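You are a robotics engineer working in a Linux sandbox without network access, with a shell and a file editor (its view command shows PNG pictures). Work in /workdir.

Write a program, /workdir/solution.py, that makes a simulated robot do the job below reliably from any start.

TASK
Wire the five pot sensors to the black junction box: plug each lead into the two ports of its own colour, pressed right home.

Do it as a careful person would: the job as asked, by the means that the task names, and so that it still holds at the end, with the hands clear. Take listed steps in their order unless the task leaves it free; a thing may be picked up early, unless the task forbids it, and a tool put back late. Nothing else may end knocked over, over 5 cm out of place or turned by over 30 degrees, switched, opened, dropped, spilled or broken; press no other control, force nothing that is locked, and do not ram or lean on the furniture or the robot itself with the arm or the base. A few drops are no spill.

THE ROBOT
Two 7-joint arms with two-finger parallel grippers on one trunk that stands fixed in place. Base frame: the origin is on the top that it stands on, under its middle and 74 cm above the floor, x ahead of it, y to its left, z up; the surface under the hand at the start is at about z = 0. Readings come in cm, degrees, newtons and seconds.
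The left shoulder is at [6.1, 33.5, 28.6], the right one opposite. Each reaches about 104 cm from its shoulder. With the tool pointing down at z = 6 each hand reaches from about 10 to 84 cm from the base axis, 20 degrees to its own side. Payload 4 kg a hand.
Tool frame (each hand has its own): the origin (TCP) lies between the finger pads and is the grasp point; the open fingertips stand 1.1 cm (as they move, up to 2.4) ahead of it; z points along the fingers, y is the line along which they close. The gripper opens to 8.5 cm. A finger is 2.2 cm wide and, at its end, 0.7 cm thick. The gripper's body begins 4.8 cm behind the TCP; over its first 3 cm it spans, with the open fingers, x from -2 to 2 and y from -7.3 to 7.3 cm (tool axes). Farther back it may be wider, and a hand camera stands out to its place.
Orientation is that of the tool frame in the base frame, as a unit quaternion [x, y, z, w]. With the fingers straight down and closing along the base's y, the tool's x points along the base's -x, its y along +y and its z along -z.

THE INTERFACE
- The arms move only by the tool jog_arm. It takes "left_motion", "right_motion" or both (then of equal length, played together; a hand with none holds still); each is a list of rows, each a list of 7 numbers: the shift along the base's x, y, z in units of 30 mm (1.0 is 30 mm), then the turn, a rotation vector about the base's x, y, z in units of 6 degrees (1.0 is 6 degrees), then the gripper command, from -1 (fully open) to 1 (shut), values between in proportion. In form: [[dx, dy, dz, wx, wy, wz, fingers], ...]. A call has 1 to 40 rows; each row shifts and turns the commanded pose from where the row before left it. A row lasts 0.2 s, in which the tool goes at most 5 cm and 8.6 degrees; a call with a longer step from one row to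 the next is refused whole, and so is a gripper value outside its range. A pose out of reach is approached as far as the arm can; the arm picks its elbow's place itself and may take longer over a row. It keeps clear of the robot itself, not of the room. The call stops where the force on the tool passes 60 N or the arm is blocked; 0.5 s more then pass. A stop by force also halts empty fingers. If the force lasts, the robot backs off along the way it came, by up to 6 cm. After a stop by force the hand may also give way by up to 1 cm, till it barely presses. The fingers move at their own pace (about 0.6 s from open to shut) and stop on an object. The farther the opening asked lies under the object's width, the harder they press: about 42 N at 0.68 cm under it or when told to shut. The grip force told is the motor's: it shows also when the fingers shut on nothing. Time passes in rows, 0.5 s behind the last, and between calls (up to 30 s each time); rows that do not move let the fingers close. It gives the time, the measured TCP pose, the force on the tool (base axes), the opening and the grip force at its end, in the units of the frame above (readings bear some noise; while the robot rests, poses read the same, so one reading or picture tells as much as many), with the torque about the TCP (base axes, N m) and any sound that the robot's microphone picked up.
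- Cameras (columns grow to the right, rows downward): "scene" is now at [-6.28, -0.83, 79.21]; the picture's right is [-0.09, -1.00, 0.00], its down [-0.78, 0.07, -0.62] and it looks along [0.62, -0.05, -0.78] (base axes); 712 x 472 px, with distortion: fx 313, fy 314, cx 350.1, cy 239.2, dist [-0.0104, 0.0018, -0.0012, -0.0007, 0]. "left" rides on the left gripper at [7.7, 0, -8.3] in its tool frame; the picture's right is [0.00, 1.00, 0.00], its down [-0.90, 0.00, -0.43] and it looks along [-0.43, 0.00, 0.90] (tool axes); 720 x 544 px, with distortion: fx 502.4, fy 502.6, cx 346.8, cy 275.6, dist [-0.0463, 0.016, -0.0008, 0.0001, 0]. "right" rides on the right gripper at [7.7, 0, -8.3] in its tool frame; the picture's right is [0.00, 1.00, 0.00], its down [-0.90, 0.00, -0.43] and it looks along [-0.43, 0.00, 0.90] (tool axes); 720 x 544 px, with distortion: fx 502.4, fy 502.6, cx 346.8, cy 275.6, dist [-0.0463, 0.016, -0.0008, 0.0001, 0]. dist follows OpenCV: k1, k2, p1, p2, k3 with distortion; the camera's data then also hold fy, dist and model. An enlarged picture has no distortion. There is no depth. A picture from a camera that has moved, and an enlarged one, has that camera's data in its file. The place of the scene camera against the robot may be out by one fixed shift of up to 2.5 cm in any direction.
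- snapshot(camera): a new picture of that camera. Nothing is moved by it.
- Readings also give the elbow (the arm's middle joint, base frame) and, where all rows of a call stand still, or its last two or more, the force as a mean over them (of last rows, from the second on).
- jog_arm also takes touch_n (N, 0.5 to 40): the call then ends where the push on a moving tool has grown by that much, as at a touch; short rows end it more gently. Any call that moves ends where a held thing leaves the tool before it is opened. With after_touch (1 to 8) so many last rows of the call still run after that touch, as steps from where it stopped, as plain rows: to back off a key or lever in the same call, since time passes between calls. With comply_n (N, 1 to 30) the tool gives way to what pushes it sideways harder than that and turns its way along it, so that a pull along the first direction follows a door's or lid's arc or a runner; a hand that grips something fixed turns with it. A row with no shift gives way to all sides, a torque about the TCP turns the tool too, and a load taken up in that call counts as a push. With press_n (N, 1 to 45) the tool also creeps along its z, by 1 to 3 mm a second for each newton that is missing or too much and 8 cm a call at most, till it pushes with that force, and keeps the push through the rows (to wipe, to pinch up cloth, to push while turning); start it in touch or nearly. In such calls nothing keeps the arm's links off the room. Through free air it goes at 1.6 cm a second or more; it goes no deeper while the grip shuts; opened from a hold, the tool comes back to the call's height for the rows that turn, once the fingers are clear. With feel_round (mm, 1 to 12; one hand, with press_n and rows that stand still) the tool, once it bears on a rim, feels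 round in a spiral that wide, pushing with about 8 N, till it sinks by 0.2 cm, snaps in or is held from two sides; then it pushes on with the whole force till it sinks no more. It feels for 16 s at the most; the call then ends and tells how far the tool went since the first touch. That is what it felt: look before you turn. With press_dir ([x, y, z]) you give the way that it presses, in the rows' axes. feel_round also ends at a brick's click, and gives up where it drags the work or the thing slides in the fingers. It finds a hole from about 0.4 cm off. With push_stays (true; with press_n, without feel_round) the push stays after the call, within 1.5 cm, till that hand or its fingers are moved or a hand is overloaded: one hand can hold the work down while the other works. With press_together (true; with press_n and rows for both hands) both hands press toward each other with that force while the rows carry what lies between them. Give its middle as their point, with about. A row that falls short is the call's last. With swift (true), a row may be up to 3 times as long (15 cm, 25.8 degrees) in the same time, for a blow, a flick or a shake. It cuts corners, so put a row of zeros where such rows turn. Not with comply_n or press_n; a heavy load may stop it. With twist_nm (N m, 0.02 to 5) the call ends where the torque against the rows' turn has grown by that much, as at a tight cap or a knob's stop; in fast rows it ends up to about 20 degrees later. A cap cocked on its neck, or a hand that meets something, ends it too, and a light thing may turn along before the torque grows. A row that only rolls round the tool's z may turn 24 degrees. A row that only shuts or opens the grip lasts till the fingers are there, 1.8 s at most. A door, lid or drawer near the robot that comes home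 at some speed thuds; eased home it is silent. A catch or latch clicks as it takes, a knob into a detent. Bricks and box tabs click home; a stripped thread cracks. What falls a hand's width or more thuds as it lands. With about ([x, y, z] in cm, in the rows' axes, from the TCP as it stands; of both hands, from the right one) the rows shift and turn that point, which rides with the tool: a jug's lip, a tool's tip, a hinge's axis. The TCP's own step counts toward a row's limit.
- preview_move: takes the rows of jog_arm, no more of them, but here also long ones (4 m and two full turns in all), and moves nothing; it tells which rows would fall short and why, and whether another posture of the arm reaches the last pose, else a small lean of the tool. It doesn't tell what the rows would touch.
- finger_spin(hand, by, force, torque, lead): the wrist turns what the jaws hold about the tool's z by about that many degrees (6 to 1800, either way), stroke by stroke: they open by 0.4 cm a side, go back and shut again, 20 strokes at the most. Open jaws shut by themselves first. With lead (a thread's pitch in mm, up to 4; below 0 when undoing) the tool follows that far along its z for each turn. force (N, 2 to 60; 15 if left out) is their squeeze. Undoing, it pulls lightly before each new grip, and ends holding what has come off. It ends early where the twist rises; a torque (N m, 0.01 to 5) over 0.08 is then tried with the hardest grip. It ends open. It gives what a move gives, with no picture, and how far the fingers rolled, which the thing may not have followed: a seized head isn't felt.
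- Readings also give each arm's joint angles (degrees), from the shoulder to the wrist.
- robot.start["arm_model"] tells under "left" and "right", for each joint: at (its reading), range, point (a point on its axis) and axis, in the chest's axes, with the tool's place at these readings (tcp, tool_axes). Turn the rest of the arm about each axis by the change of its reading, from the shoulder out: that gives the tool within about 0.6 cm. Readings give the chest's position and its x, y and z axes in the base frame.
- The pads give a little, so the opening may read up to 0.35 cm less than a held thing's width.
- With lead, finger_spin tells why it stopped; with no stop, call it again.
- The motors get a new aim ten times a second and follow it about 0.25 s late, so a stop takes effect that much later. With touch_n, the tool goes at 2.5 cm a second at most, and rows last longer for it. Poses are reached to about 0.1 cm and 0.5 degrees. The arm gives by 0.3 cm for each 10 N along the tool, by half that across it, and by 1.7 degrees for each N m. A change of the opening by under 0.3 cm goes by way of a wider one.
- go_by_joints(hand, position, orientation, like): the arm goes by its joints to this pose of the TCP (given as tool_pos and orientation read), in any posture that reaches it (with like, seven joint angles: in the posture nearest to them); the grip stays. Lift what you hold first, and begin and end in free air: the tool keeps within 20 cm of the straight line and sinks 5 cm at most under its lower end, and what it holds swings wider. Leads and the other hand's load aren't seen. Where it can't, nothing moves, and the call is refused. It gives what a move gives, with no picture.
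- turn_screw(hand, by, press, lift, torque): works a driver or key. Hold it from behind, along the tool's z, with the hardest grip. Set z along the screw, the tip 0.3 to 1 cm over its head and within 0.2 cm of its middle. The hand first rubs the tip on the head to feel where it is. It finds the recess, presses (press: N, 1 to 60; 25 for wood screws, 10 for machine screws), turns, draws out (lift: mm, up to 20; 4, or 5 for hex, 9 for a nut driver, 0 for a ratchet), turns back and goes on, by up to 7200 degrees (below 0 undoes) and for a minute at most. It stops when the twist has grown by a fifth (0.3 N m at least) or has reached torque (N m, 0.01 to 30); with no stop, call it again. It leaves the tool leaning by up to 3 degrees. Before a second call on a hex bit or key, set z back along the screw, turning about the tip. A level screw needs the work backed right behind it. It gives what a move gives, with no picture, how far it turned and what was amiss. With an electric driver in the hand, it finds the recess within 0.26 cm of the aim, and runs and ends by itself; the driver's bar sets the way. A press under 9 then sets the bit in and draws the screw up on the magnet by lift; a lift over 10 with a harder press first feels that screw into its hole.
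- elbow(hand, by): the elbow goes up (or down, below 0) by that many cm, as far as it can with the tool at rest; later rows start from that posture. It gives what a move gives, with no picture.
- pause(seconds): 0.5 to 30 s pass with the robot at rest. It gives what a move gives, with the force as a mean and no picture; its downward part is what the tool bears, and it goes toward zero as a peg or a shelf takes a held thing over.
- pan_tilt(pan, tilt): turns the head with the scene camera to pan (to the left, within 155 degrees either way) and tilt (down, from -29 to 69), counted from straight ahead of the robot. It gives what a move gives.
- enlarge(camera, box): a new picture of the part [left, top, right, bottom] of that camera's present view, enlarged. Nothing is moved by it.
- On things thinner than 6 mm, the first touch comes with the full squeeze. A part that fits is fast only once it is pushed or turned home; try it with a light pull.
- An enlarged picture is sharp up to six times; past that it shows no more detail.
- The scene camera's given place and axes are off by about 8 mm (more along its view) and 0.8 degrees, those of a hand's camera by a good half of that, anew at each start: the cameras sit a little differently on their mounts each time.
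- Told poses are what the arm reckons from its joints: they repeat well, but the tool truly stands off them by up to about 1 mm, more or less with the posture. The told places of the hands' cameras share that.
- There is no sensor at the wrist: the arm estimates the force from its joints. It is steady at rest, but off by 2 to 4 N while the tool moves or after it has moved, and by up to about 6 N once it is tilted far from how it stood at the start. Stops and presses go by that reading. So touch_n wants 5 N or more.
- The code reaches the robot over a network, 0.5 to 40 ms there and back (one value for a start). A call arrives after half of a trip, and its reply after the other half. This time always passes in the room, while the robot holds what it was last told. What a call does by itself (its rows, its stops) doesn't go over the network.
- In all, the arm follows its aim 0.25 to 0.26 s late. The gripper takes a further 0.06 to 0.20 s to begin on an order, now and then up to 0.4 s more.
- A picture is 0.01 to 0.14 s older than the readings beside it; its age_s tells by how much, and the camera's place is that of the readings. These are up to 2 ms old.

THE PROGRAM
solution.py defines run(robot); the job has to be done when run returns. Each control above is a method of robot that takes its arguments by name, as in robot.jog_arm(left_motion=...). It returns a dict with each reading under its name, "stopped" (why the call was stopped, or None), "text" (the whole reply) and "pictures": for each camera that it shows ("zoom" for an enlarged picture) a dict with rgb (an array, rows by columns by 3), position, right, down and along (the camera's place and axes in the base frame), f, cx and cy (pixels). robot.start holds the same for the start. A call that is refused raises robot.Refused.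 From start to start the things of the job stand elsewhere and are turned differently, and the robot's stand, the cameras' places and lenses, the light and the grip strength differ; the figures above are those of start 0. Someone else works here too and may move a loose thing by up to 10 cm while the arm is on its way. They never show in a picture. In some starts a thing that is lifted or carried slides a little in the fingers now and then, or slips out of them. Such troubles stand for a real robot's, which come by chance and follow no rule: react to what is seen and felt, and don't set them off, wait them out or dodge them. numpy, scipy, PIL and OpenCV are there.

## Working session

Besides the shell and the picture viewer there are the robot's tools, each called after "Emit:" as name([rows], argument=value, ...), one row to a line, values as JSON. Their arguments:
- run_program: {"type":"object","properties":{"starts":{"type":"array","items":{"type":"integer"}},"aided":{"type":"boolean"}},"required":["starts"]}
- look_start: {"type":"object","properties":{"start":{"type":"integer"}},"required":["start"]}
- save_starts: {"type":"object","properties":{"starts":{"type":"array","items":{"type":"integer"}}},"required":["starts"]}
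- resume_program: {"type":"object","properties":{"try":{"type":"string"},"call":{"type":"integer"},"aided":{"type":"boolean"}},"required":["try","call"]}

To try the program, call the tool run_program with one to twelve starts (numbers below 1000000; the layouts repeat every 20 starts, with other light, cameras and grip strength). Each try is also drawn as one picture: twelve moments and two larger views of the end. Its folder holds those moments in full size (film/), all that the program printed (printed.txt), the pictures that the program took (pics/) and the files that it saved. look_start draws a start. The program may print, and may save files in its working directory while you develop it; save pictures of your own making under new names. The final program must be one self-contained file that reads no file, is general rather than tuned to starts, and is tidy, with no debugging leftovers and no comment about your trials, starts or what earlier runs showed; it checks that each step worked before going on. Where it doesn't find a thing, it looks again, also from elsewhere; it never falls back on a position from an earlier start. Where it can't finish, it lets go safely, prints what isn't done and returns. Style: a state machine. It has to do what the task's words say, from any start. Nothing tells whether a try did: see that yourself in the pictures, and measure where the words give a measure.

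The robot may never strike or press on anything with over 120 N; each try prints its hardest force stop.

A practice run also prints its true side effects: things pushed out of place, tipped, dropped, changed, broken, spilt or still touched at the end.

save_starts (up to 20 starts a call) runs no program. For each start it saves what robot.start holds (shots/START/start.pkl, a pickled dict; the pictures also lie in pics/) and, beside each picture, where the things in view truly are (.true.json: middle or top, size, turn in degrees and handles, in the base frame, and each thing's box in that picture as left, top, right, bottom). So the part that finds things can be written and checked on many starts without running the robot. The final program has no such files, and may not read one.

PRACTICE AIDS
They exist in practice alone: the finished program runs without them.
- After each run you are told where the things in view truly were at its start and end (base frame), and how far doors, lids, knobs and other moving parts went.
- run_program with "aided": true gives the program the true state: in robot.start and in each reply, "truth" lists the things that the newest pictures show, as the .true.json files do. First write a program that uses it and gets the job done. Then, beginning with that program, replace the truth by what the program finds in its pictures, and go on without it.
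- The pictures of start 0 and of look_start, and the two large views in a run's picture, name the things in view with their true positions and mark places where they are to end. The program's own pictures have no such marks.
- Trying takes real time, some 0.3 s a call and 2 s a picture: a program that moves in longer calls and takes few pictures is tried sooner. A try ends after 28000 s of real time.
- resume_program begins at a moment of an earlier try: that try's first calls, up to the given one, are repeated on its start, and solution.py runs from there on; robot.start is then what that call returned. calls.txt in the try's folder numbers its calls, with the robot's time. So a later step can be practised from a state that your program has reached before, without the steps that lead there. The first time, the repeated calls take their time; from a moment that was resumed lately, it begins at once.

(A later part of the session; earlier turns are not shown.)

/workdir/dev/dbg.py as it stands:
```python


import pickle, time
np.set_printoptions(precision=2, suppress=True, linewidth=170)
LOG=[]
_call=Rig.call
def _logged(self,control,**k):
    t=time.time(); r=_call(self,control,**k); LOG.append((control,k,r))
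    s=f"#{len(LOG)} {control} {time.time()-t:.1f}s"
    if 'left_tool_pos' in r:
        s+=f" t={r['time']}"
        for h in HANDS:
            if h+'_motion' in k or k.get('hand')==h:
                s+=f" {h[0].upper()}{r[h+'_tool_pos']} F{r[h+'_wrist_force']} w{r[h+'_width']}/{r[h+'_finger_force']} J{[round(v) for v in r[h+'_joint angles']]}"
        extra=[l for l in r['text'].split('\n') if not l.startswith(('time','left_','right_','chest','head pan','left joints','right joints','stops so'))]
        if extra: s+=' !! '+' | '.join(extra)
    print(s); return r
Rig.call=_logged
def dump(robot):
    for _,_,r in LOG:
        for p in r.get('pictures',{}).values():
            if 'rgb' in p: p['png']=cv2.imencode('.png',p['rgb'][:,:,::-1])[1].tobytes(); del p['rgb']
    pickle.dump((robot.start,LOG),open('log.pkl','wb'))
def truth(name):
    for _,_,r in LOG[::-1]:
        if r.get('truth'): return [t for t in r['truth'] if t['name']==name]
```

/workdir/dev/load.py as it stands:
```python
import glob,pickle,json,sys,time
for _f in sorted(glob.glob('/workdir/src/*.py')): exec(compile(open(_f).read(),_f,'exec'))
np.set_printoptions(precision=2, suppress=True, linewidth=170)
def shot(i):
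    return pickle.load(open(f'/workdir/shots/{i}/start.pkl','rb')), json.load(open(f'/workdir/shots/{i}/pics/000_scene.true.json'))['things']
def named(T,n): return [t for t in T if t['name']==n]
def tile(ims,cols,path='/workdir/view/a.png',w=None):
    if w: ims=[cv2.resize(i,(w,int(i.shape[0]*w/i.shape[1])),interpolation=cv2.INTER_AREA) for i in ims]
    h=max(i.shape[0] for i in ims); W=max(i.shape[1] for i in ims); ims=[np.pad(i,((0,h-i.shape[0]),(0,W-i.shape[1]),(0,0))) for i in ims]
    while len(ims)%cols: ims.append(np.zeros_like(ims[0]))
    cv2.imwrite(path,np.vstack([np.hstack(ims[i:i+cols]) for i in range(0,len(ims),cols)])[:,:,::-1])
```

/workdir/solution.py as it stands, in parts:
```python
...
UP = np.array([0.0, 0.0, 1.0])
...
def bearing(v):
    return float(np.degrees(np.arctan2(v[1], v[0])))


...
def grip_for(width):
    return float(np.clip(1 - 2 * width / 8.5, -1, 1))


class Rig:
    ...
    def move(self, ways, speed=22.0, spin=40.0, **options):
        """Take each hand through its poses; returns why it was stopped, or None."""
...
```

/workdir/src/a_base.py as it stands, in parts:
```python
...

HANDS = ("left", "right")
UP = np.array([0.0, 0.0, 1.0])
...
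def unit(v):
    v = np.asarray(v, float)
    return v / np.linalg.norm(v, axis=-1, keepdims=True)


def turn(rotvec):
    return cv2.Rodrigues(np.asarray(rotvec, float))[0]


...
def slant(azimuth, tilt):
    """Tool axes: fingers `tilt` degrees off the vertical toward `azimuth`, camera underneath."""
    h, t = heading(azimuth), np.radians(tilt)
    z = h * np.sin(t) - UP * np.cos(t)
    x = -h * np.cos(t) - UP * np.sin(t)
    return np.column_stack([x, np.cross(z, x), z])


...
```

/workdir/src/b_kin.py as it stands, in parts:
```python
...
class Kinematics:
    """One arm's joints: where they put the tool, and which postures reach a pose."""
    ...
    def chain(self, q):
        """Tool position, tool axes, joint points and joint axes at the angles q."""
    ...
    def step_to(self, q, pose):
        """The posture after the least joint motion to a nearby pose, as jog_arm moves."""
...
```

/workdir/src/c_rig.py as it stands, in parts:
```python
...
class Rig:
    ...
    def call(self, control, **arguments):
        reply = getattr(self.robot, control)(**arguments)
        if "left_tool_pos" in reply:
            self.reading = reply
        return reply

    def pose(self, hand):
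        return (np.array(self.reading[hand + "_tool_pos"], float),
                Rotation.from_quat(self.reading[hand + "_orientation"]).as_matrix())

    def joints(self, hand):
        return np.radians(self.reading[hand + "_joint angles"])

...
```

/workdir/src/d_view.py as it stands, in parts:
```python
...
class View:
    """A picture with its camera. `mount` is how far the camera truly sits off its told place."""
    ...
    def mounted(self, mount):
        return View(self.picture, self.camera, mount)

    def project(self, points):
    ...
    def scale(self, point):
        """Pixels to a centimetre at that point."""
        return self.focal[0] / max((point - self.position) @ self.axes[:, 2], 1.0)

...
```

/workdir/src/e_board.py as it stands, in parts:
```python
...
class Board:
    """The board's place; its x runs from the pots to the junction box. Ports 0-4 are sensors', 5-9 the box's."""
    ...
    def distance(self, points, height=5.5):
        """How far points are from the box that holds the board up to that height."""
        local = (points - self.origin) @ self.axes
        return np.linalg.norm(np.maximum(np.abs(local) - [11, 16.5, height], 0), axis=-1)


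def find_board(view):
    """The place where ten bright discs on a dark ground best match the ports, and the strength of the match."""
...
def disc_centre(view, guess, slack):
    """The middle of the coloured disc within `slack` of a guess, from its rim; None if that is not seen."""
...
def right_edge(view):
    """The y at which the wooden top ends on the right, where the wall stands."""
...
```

View /workdir/view/a.png

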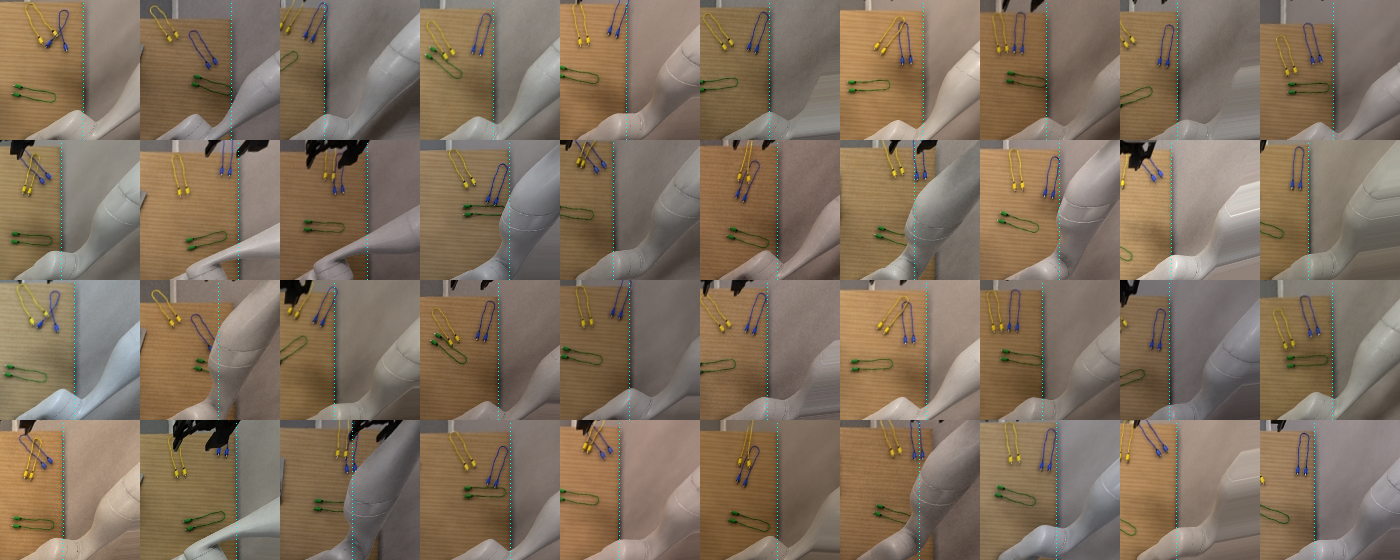

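```bash
cd /workdir
cat > src/f_plan.py <<'EOF'


# --------------------------------------------------------------------------- keeping clear

HAND_BALLS = np.array([  # x, y, z in the tool frame, and radius
    [0, 2.0, 1.2, 1.2], [0, -2.0, 1.2, 1.2], [0, 3.0, -2.2, 2.0], [0, -3.0, -2.2, 2.0],
    [0, 4.6, -6.5, 2.2], [0, -4.6, -6.5, 2.2], [-1, 0, -10.5, 4.8], [8.2, 0, -10.4, 2.8],
    [5, 2.2, -16.2, 3.8], [5, -2.2, -16.2, 3.8], [0, 0, -19, 4.6], [0, 0, -25, 4.6], [0, 0, -31, 5.3]])
TRUNK_BALLS = np.array([[-1.0, 0, z, 4.5] for z in range(4, 70, 6)] + [[-6.0, 0, 79, 9.0]])
ARCH_HEIGHT = 22.0


class Trouble(Exception):
    """A step did not come off."""


class Planner(Rig):
    """Moves that keep the arms off the wall, the table, the board and each other."""

    def __init__(self, robot):
        super().__init__(robot)
        self.wall, self.board = -np.inf, None

    def balls(self, hand, q):
        """The arm as a chain of balls: the hand's first, those near the shoulder last."""
        p, R, points, _ = self.arm[hand].chain(q)
        share = np.linspace(0, 1, 7)[1:, None]
        centres = np.vstack([p + HAND_BALLS[:, :3] @ R.T, points[5] + share * (points[3] - points[5]),
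                             points[3] + share * (points[1] - points[3]), points[0]])
        return centres, np.r_[HAND_BALLS[:, 3], [5.0] * 5, [6.0] * 4, [5.5] * 4]

    def gaps(self, hand, q, other):
        """Free space from the arm to the wall, the table, the board, the trunk and the other arm's balls."""
        centres, radii = self.balls(hand, q)
        between = lambda c, r: (np.linalg.norm(centres[:, None] - c, axis=-1) - radii[:, None] - r).min()
        return np.array([(centres[:, 1] - radii).min() - self.wall, (centres[:, 2] - radii).min(),
                         (self.board.distance(centres) - radii).min(),
                         between(TRUNK_BALLS[:, :3], TRUNK_BALLS[:, 3]), between(*other) if other else np.inf])

    def other_balls(self, hand):
        return self.balls(OTHER[hand], self.joints(OTHER[hand]))

    def posture(self, hand, pose, other=None, swivels=(0, 15, -15, 30, -30, 45, -45)):
        """The cost and the angles of the best posture for a pose; the cost is infinite if none is clear."""
        best = (np.inf, None)
        for swivel in swivels:
            q = self.arm[hand].posture(pose, swivel) if abs(swivel) / 15 < best[0] else None
            if q is None:
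                continue
            gaps, margin = self.gaps(hand, q, other), self.arm[hand].margin(q)
            if margin < 4 or np.any(gaps < [0.7, -0.3, 0.3, 0.5, 1.0]):
                continue
            cost = abs(swivel) / 15 + max(20 - margin, 0) / 3 + np.maximum([4, 0, 2, 4, 7] - gaps, 0).sum()
            best = min(best, (cost, q), key=lambda option: option[0])
        return best

    def _leg_cost(self, hand, a, b, other, floor):
        """Seconds for a move by the joints, plus a charge for passing close to things."""
        degrees = np.degrees(np.abs(b - a).max())
        postures = a + np.linspace(0, 1, int(degrees / 5) + 3)[:, None] * (b - a)
        gaps = np.array([self.gaps(hand, q, other) for q in postures])
        least = np.minimum([3.0, floor, 3.0, 1.0, 3.0], np.minimum(gaps[0], gaps[-1]) - 0.3)
        brushes = np.mean([self.board.distance(self.arm[hand].chain(q)[0], ARCH_HEIGHT) < 4 for q in postures])
        return 1 + degrees / 20 * (1 + 2 * brushes) + 100 * np.maximum(least - gaps.min(0), 0).sum()

    def route(self, hand, pose, floor):
        """Postures that lead to a pose with the hand at least `floor` over the table on the way."""
        other, start = self.other_balls(hand), self.joints(hand)
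        goal = self.posture(hand, pose, other)[1]
        if goal is None:
            raise Trouble(f"the {hand} hand cannot reach {np.round(pose[0])}")
        best = (self._leg_cost(hand, start, goal, other, floor), [goal])
        if best[0] > 1.5 + np.degrees(np.abs(goal - start).max()) / 20:
            here, height = self.pose(hand), max(floor + 3, ARCH_HEIGHT + 5)
            home = np.array([33.0, 24.0 * SIDE[hand], height])
            stations = [(np.r_[p[:2], max(p[2], height)], R) for p, R in (here, pose)]
            stations += [(home, R) for R in (here[1], pose[1])]
            first, last, home_first, home_last = [self.posture(hand, s, other)[1] for s in stations]
            for vias in ([first], [last], [home_first], [home_last], [first, last], [first, home_last],
                         [home_first, last], [home_first, home_last]):
                if all(q is not None for q in vias):
                    way = [start, *vias, goal]
                    cost = sum(self._leg_cost(hand, a, b, other, floor) for a, b in zip(way, way[1:]))
                    best = min(best, (cost, way[1:]), key=lambda option: option[0])
        if best[0] > 150:
            raise Trouble(f"the {hand} hand has no clear way to {np.round(pose[0])}")
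        return best[1]

    def travel(self, hand, pose, floor=8.0):
        route = self.route(hand, pose, floor)
        for q in route:
            stopped = self.go_by_joints(hand, pose if q is route[-1] else self.arm[hand].chain(q)[:2], q)
            if stopped:
                raise Trouble(f"the {hand} hand was stopped: {stopped}")
EOF
sed -i 's/^HANDS = ("left", "right")/HANDS = ("left", "right")\nOTHER = {"left": "right", "right": "left"}\nSIDE = {"left": 1, "right": -1}/' src/a_base.py
cat > src/g_eyes.py <<'EOF'


# --------------------------------------------------------------------------- looking

class Eyes:
    """The cameras, with what is known of how they sit on their mounts."""

    def __init__(self, rig):
        self.rig = rig
        self.mounts = {camera: np.zeros(6) for camera in (*HANDS, "scene")}
        self.first = {camera: View(picture, camera, np.zeros(6))
                      for camera, picture in rig.robot.start["pictures"].items()}
        self.in_tool = {}
        for hand in HANDS:
            p, R = rig.pose(hand)
            self.in_tool[hand] = R.T @ (self.first[hand].position - p), R.T @ self.first[hand].axes

    def snapshot(self, camera):
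        return View(self.rig.call("snapshot", camera=camera)["pictures"][camera], camera, self.mounts[camera])

    def expected(self, hand, pose):
        """The hand's camera as it stands at that pose of the tool."""
        offset, axes = self.in_tool[hand]
        right, down, along = (pose[1] @ axes).T
        return View(dict(self.first[hand].picture, position=pose[0] + pose[1] @ offset,
                         right=right, down=down, along=along), hand, self.mounts[hand])

    def close_up(self, hand, point, radius):
        """An enlarged picture of what lies within `radius` of a point."""
        view = self.expected(hand, self.rig.pose(hand))
        half = min(radius * view.scale(point) / view.size[1], 0.49) * view.size
        middle = np.clip(view.project(point), half + 1, view.size - half - 1)
        box = [int(v) for v in (*(middle - half), *(middle + half))]
        return View(self.rig.call("enlarge", camera=hand, box=box)["pictures"]["zoom"], hand, self.mounts[hand])

    def aimed(self, hand, axes, point, distance):
        """The pose with these axes in which the point shows, clear of the fingers, at that distance."""
        offset, camera = self.in_tool[hand]
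        return point - axes @ (offset + distance * camera @ unit([0, -0.12, 1])), axes

    def calibrate(self, views):
        """Fit the cameras' mounts and the board's place to the ports' discs in these views."""
        guesses = [find_board(view) for view in views]
        views, boards = zip(*[(view, board) for view, (board, match) in zip(views, guesses) if match > 0.2])
        x = np.r_[np.median([[*b.origin[:2], b.yaw] for b in boards], axis=0), *[self.mounts[h] for h in HANDS]]
        mount = lambda x, view: x[3:9] if view.camera == "left" else x[9:]
        for slack in (0.7, 0.3):
            seen = []
            for view, board in zip(views, boards):
                centres = [disc_centre(view, port, slack) for port in board.ports]
                found = [i for i, centre in enumerate(centres) if centre is not None]
                seen.append((found, view.project(np.array([centres[i] for i in found]).reshape(-1, 3))))

            def misfit(x):
                ports = Board(*x[:3]).ports
                return np.concatenate([(view.mounted(mount(x, view)).project(ports[found]) - pixels).ravel()
                                       for view, (found, pixels) in zip(views, seen)]
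                                      + [x[3:] * np.tile([1, 1, 1, 60, 60, 60], 2)])

            fit = least_squares(misfit, x, loss="soft_l1", x_scale="jac")
            x = fit.x
            views, boards = [view.mounted(mount(x, view)) for view in views], [Board(*x[:3])] * len(views)
        self.mounts.update(left=x[3:9], right=x[9:])
        good = {hand: sum(len(found) >= 4 for view, (found, _) in zip(views, seen) if view.camera == hand)
                for hand in HANDS}
        return boards[0], views, seen, good, float(np.sqrt(np.mean(fit.fun ** 2)))
EOF
cat > dev/fake.py <<'EOF'
from load import *
class Fake:
    """kinematic stand-in for the robot"""
    class Refused(Exception): pass
    def __init__(s,i,verbose=True):
        s.start,s.T=shot(i); s.r=dict(s.start); s.k={h:Kinematics(s.start,h) for h in HANDS}; s.q={h:np.radians(s.start[h+'_joint angles']) for h in HANDS}; s.t=0; s.v=verbose; s.trace=[]
    def _rep(s):
        for h in HANDS:
            p,R,pts,_=s.k[h].chain(s.q[h]); s.r[h+'_tool_pos']=p; s.r[h+'_orientation']=Rotation.from_matrix(R).as_quat(); s.r[h+'_joint angles']=np.degrees(s.q[h]); s.r[h+'_elbow']=pts[3]
        s.r['stopped']=None; s.r['time']=s.t; return dict(s.r)
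    def go_by_joints(s,hand,position,orientation,like):
        d=np.abs(np.array(like)-np.degrees(s.q[hand])).max(); s.t+=d/20+.5; s.q[hand]=np.radians(like); r=s._rep()
        if s.v: print('  joints',hand,np.round(position),np.round(like),'%.0f deg'%d,'elbow',np.round(r[hand+'_elbow']))
        return r
    def jog_arm(s,left_motion=None,right_motion=None,**k):
        rows={h:m for h,m in (('left',left_motion),('right',right_motion)) if m}; P={h:s.k[h].chain(s.q[h])[:2] for h in rows}
        for i in range(len(next(iter(rows.values())))):
            for h,m in rows.items():
                p,R=P[h]; P[h]=p+3*np.array(m[i][:3]),turn(np.radians(6*np.array(m[i][3:6])))@R
                q=s.k[h].step_to(s.q[h],P[h])
                if q is None: print('  !!! OUT OF REACH',h,P[h][0])
                else: s.q[h]=q
            s.trace.append(dict(s.q)); s.t+=.2
        s.t+=.5; r=s._rep()
        if s.v:
            for h in rows: print('  jog',h,np.round(P[h][0]),np.round(np.degrees(s.q[h])),'elbow',np.round(r[h+'_elbow']))
        return r
EOF
cat > dev/t3.py <<'EOF'
from fake import *
for i in range(20):
    f=Fake(i,verbose=i in(2,11)); g=Planner(f); e=Eyes(g); t=time.time()
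    g.board,_=find_board(e.first['scene']); g.wall=right_edge(e.first['scene'])[0]+1
    B=g.board; mid=B.ports.mean(0)
    try:
        g.travel('right',(np.array([36,-22.,28]),slant(-60,0)))
        for az,tilt in ((100,0),(180,-25),(260,0)): g.travel('left',e.aimed('left',slant(B.yaw+az,tilt),mid,36))
        g.travel('left',e.aimed('left',slant(180,-20),np.array([55,B.origin[1]+42,0]),46))
        for az,tilt in ((260,0),(180,-25),(100,0)): g.travel('right',e.aimed('right',slant(B.yaw+az,tilt),mid,36))
        g.travel('right',e.aimed('right',slant(180,-20),np.array([55,g.wall+20,0]),46))
    except Trouble as x: print('TROUBLE',x)
    print(i,f.t,time.time()-t)
EOF
python dev/t3.py
```

```text
TROUBLE the right hand cannot reach [60.  7. 30.]
0 26.160945743244366 0.2027125358581543
1 44.889928137434836 0.23345732688903809
  joints right [ 36. -22.  28.] [ 23.   4.   4. 108.  -0.  68. 100.] 57 deg elbow [  9. -32.  71.]
  joints left [59. 19. 30.] [16. 33.  2. 62. -1. 84. 51.] 87 deg elbow [28. 27. 64.]
  joints left [50. 21. 29.] [ 30.   9.   4. 106.  21.  48. -53.] 104 deg elbow [12. 30. 70.]
  joints left [57. 27. 30.] [   8.   28.    2.   71.   -1.   81. -101.] 49 deg elbow [26. 31. 66.]
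  joints left [50. 64. 36.] [-42.  20.   1.  77. -15.  69.  47.] 149 deg elbow [16. 43. 68.]
TROUBLE the right hand cannot reach [57. 26. 30.]
2 24.774902384758242 0.19490623474121094
TROUBLE the right hand cannot reach [56. 10. 30.]
3 24.6850372848617 0.18535494804382324
TROUBLE the right hand cannot reach [58. 17. 30.]
4 23.233852600406713 0.1849510669708252
TROUBLE the right hand cannot reach [54. 12. 30.]
5 26.005433372595043 0.18796086311340332
6 44.53246984367161 0.23195219039916992
TROUBLE the right hand cannot reach [55. 13. 30.]
7 27.282858335459334 0.3678314685821533
TROUBLE the right hand cannot reach [51. 17. 30.]
8 27.046962712849627 0.18864202499389648
9 44.7234748200787 0.2289433479309082
TROUBLE the right hand cannot reach [56. 18. 30.]
10 24.14555379094723 0.18281269073486328
  joints right [ 36. -22.  28.] [ 33.   3.  14. 108.  -1.  68. 101.] 83 deg elbow [  9. -32.  71.]
  joints left [51. -8. 30.] [43. 45.  2. 40. -1. 95. 62.] 76 deg elbow [28. 13. 58.]
  joints left [45. -2. 29.] [ 48.  15.   1.  98.  13.  45. -30.] 92 deg elbow [14. 25. 69.]
  joints left [54. -2. 30.] [ 36.  41.   2.  48.  -1.  91. -91.] 61 deg elbow [29. 17. 60.]
  joints left [49. 38. 36.] [-6.  3.  3. 98. -4. 59. 11.] 102 deg elbow [ 8. 34. 71.]
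  joints right [54. -2. 30.] [34. 38.  3. 54. -2. 88. 24.] 77 deg elbow [ 28. -19.  62.]
  joints right [45. -2. 29.] [ 55.  22.   2.  88.  26.  66. -86.] 110 deg elbow [ 16. -20.  68.]
  joints right [51. -8. 30.] [  30.   28.    3.   71.   -1.   81. -131.] 45 deg elbow [ 24. -23.  66.]
  joints right [ 50. -48.  36.] [-15.   7.  11.  93. -12.  62.  30.] 162 deg elbow [ 11. -35.  70.]
11 44.94546758661537 0.23711585998535156
12 44.92462783805833 0.23379087448120117
13 53.4463749638294 0.2461075782775879
TROUBLE the right hand cannot reach [54. 19. 30.]
14 25.055382608824168 0.1876974105834961
TROUBLE the right hand cannot reach [60.  7. 30.]
15 26.22734010855291 0.1857471466064453
16 52.36417159212927 0.2567167282104492
17 53.6076943427582 0.24799561500549316
TROUBLE the right hand cannot reach [53. 21. 30.]
18 27.217542124872423 0.3233482837677002
TROUBLE the right hand cannot reach [55. 26. 30.]
19 25.102678445389962 0.1969432830810547
```

```bash
cd /workdir; cat > dev/e3.py <<'EOF'

def reaching(g,hand,point,tilt,roll=0):
    return slant(bearing(point-g.arm[hand].points[1])+180,-tilt)@turn(UP*np.radians(roll))
def survey(g,e,look=True):
    g.board,_=find_board(e.first['scene']); g.wall=right_edge(e.first['scene'])[0]+1
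    B=g.board; mid=B.ports.mean(0); views=[]
    g.grip={h:grip_for(4) for h in HANDS}
    g.call('jog_arm',**{h+'_motion':[[0,0,0,0,0,0,g.grip[h]]] for h in HANDS})
    g.travel('right',(np.array([36,-24.,28]),slant(-60,0)))
    for h in HANDS:
        poses=[e.aimed(h,reaching(g,h,mid,t,r),mid,34) for t,r in ((30,70),(15,0),(30,-70))]
        for p in poses:
            g.travel(h,p)
            if look: views.append(e.snapshot(h))
        if h=='right' and look:
            e.snapshot('scene')
            g.board,views,seen,good,rms=e.calibrate(views); print('CAL',g.board.origin,g.board.yaw,good,rms,e.mounts,[len(s[0]) for s in seen])
        c=np.array([53,B.origin[1]+40 if h=='left' else g.wall+20,0])
        g.travel(h,e.aimed(h,slant(180,-20),c,44))
        if look: e.snapshot(h)
        g.move({h:[e.aimed(h,slant(180,-15),c-[16,0,0],44)]})
        if look: e.snapshot(h)
def run(robot):
    g=Planner(robot); e=Eyes(g); print('T0',time.time())
    try:
        survey(g,e)
        T={}
        for _,_,r in LOG:
            for t in r.get('truth',[]): T.setdefault(t['name'],{})[str(t['centre'])]=t
        print(T['sensor bar'])
        for col in ('green','yellow','blue','red','white'):
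            if col+' plug' not in T: print('unseen',col); continue
            c=np.mean([t['centre'] for t in T[col+' plug'].values()],0); h='left' if c[1]>g.board.origin[1] else 'right'
            az=90 if col=='green' else 180
            for tilt in (-10,-20,-30):
                p=e.aimed(h,slant(az,tilt),c,24)
                p[0][1]=max(p[0][1],g.wall+9)
                if np.isfinite(g.posture(h,p)[0]): break
            g.travel(h,p); e.snapshot(h); e.close_up(h,c,6)
    finally:
        print('T1',time.time()); dump(robot)
EOF
cat > dev/t3.py <<'EOF'
from fake import *
exec(open('e3.py').read())
for i in range(20):
    f=Fake(i,verbose=i in(2,)); g=Planner(f); e=Eyes(g); t=time.time()
    try: survey(g,e,False)
    except Trouble as x: print('TROUBLE',x)
    print(i,f.t,time.time()-t)
EOF
cd dev; python t3.py; cd ..; cat src/*.py dev/dbg.py dev/e3.py > solution.py
```

```text
0 47.25820229315274 1.570920705795288
1 46.95630403135622 1.5974171161651611
  jog left [41. 21. 34.] [-37.  28. -85.  91.  28.  87. 132.] elbow [20. 45. 66.]
  jog right [ 50. -21.  28.] [-17.  31. -54.  83.  25.  78. 142.] elbow [ 26. -40.  65.]
  joints right [ 36. -24.  28.] [ 20.   3.   4. 109.  -0.  68. 104.] 58 deg elbow [  8. -33.  71.]
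  joints left [46. 22. 25.] [-56.  12. -83. 124.  39.  29.  28.] 103 deg elbow [10. 40. 70.]
  joints left [54. 23. 28.] [13. 16.  2. 95. -1. 54.  1.] 85 deg elbow [17. 31. 69.]
  joints left [47. 28. 25.] [-70.  12. -83. 124.  26.  26. -88.] 90 deg elbow [ 8. 41. 70.]
  joints left [48. 62. 34.] [-42.  16.   1.  85. -15.  64.  48.] 137 deg elbow [14. 41. 69.]
  jog left [35. 62. 34.] [-50.   6.   5.  96. -14.  70.  59.] elbow [ 9. 37. 70.]
  joints right [52. 13. 27.] [ 45.  28.   2.  84.  -5.  38. -63.] 167 deg elbow [ 21. -19.  66.]
  joints right [52. 13. 25.] [ 45.  29.   2.  86.  -5.  35. -63.] 3 deg elbow [ 21. -19.  65.]
  joints right [52. 13. 27.] [ 45.  28.   2.  84.  -5.  38. -63.] 3 deg elbow [ 21. -19.  66.]
  joints right [55. 20. 28.] [48. 52.  3. 33. -3. 81.  1.] 64 deg elbow [28. -9. 55.]
  joints right [47. 17. 27.] [52. 28.  2. 84.  1. 38. 67.] 66 deg elbow [ 19. -18.  66.]
  joints right [47. 17. 25.] [52. 29.  2. 86.  1. 35. 67.] 3 deg elbow [ 19. -17.  65.]
  joints right [ 48. -21.  34.] [ 24.   4.   4. 101.   8.  57. -23.] 90 deg elbow [  9. -32.  71.]
  jog right [ 35. -21.  34.] [ 28. -10.  -1. 111.   8.  66. -31.] elbow [ -0. -37.  70.]
2 52.68050902538376 2.1689045429229736
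3 47.34773020247358 1.5873267650604248
4 46.435956139083785 1.57844877243042
5 47.197284446282545 1.4098906517028809
6 47.345324064396884 1.4067766666412354
7 48.95083618862425 1.4225916862487793
8 47.737908660817055 1.4491243362426758
9 46.86773194393198 1.3909111022949219
10 46.10699593291179 1.4954254627227783
11 44.154260906026 1.476290225982666
12 45.45304828180853 1.422865390777588
13 55.282215239684795 1.4081714153289795
14 57.5576642721089 1.7535550594329834
15 48.05054693274409 1.4497520923614502
16 54.63267501010756 1.410555362701416
17 55.26301820155928 1.4149339199066162
18 48.39855051259987 1.5276968479156494
19 47.7866597119758 1.6399283409118652
```

```bash
cd /workdir; python - <<'EOF'
import re
s=open('src/f_plan.py').read()
s=s.replace("self.wall, self.board = -np.inf, None","self.wall, self.board, self.clutter = -np.inf, None, 0.0")
s=s.replace("self.arm[hand].chain(q)[0], ARCH_HEIGHT) < 4","self.arm[hand].chain(q)[0], self.clutter) < 4")
s=s.replace("max(floor + 3, ARCH_HEIGHT + 5)","max(floor + 3, ARCH_HEIGHT + 6)")
open('src/f_plan.py','w').write(s)
EOF
cat src/*.py dev/dbg.py dev/e3.py > solution.py
```

```text
(no output)
```

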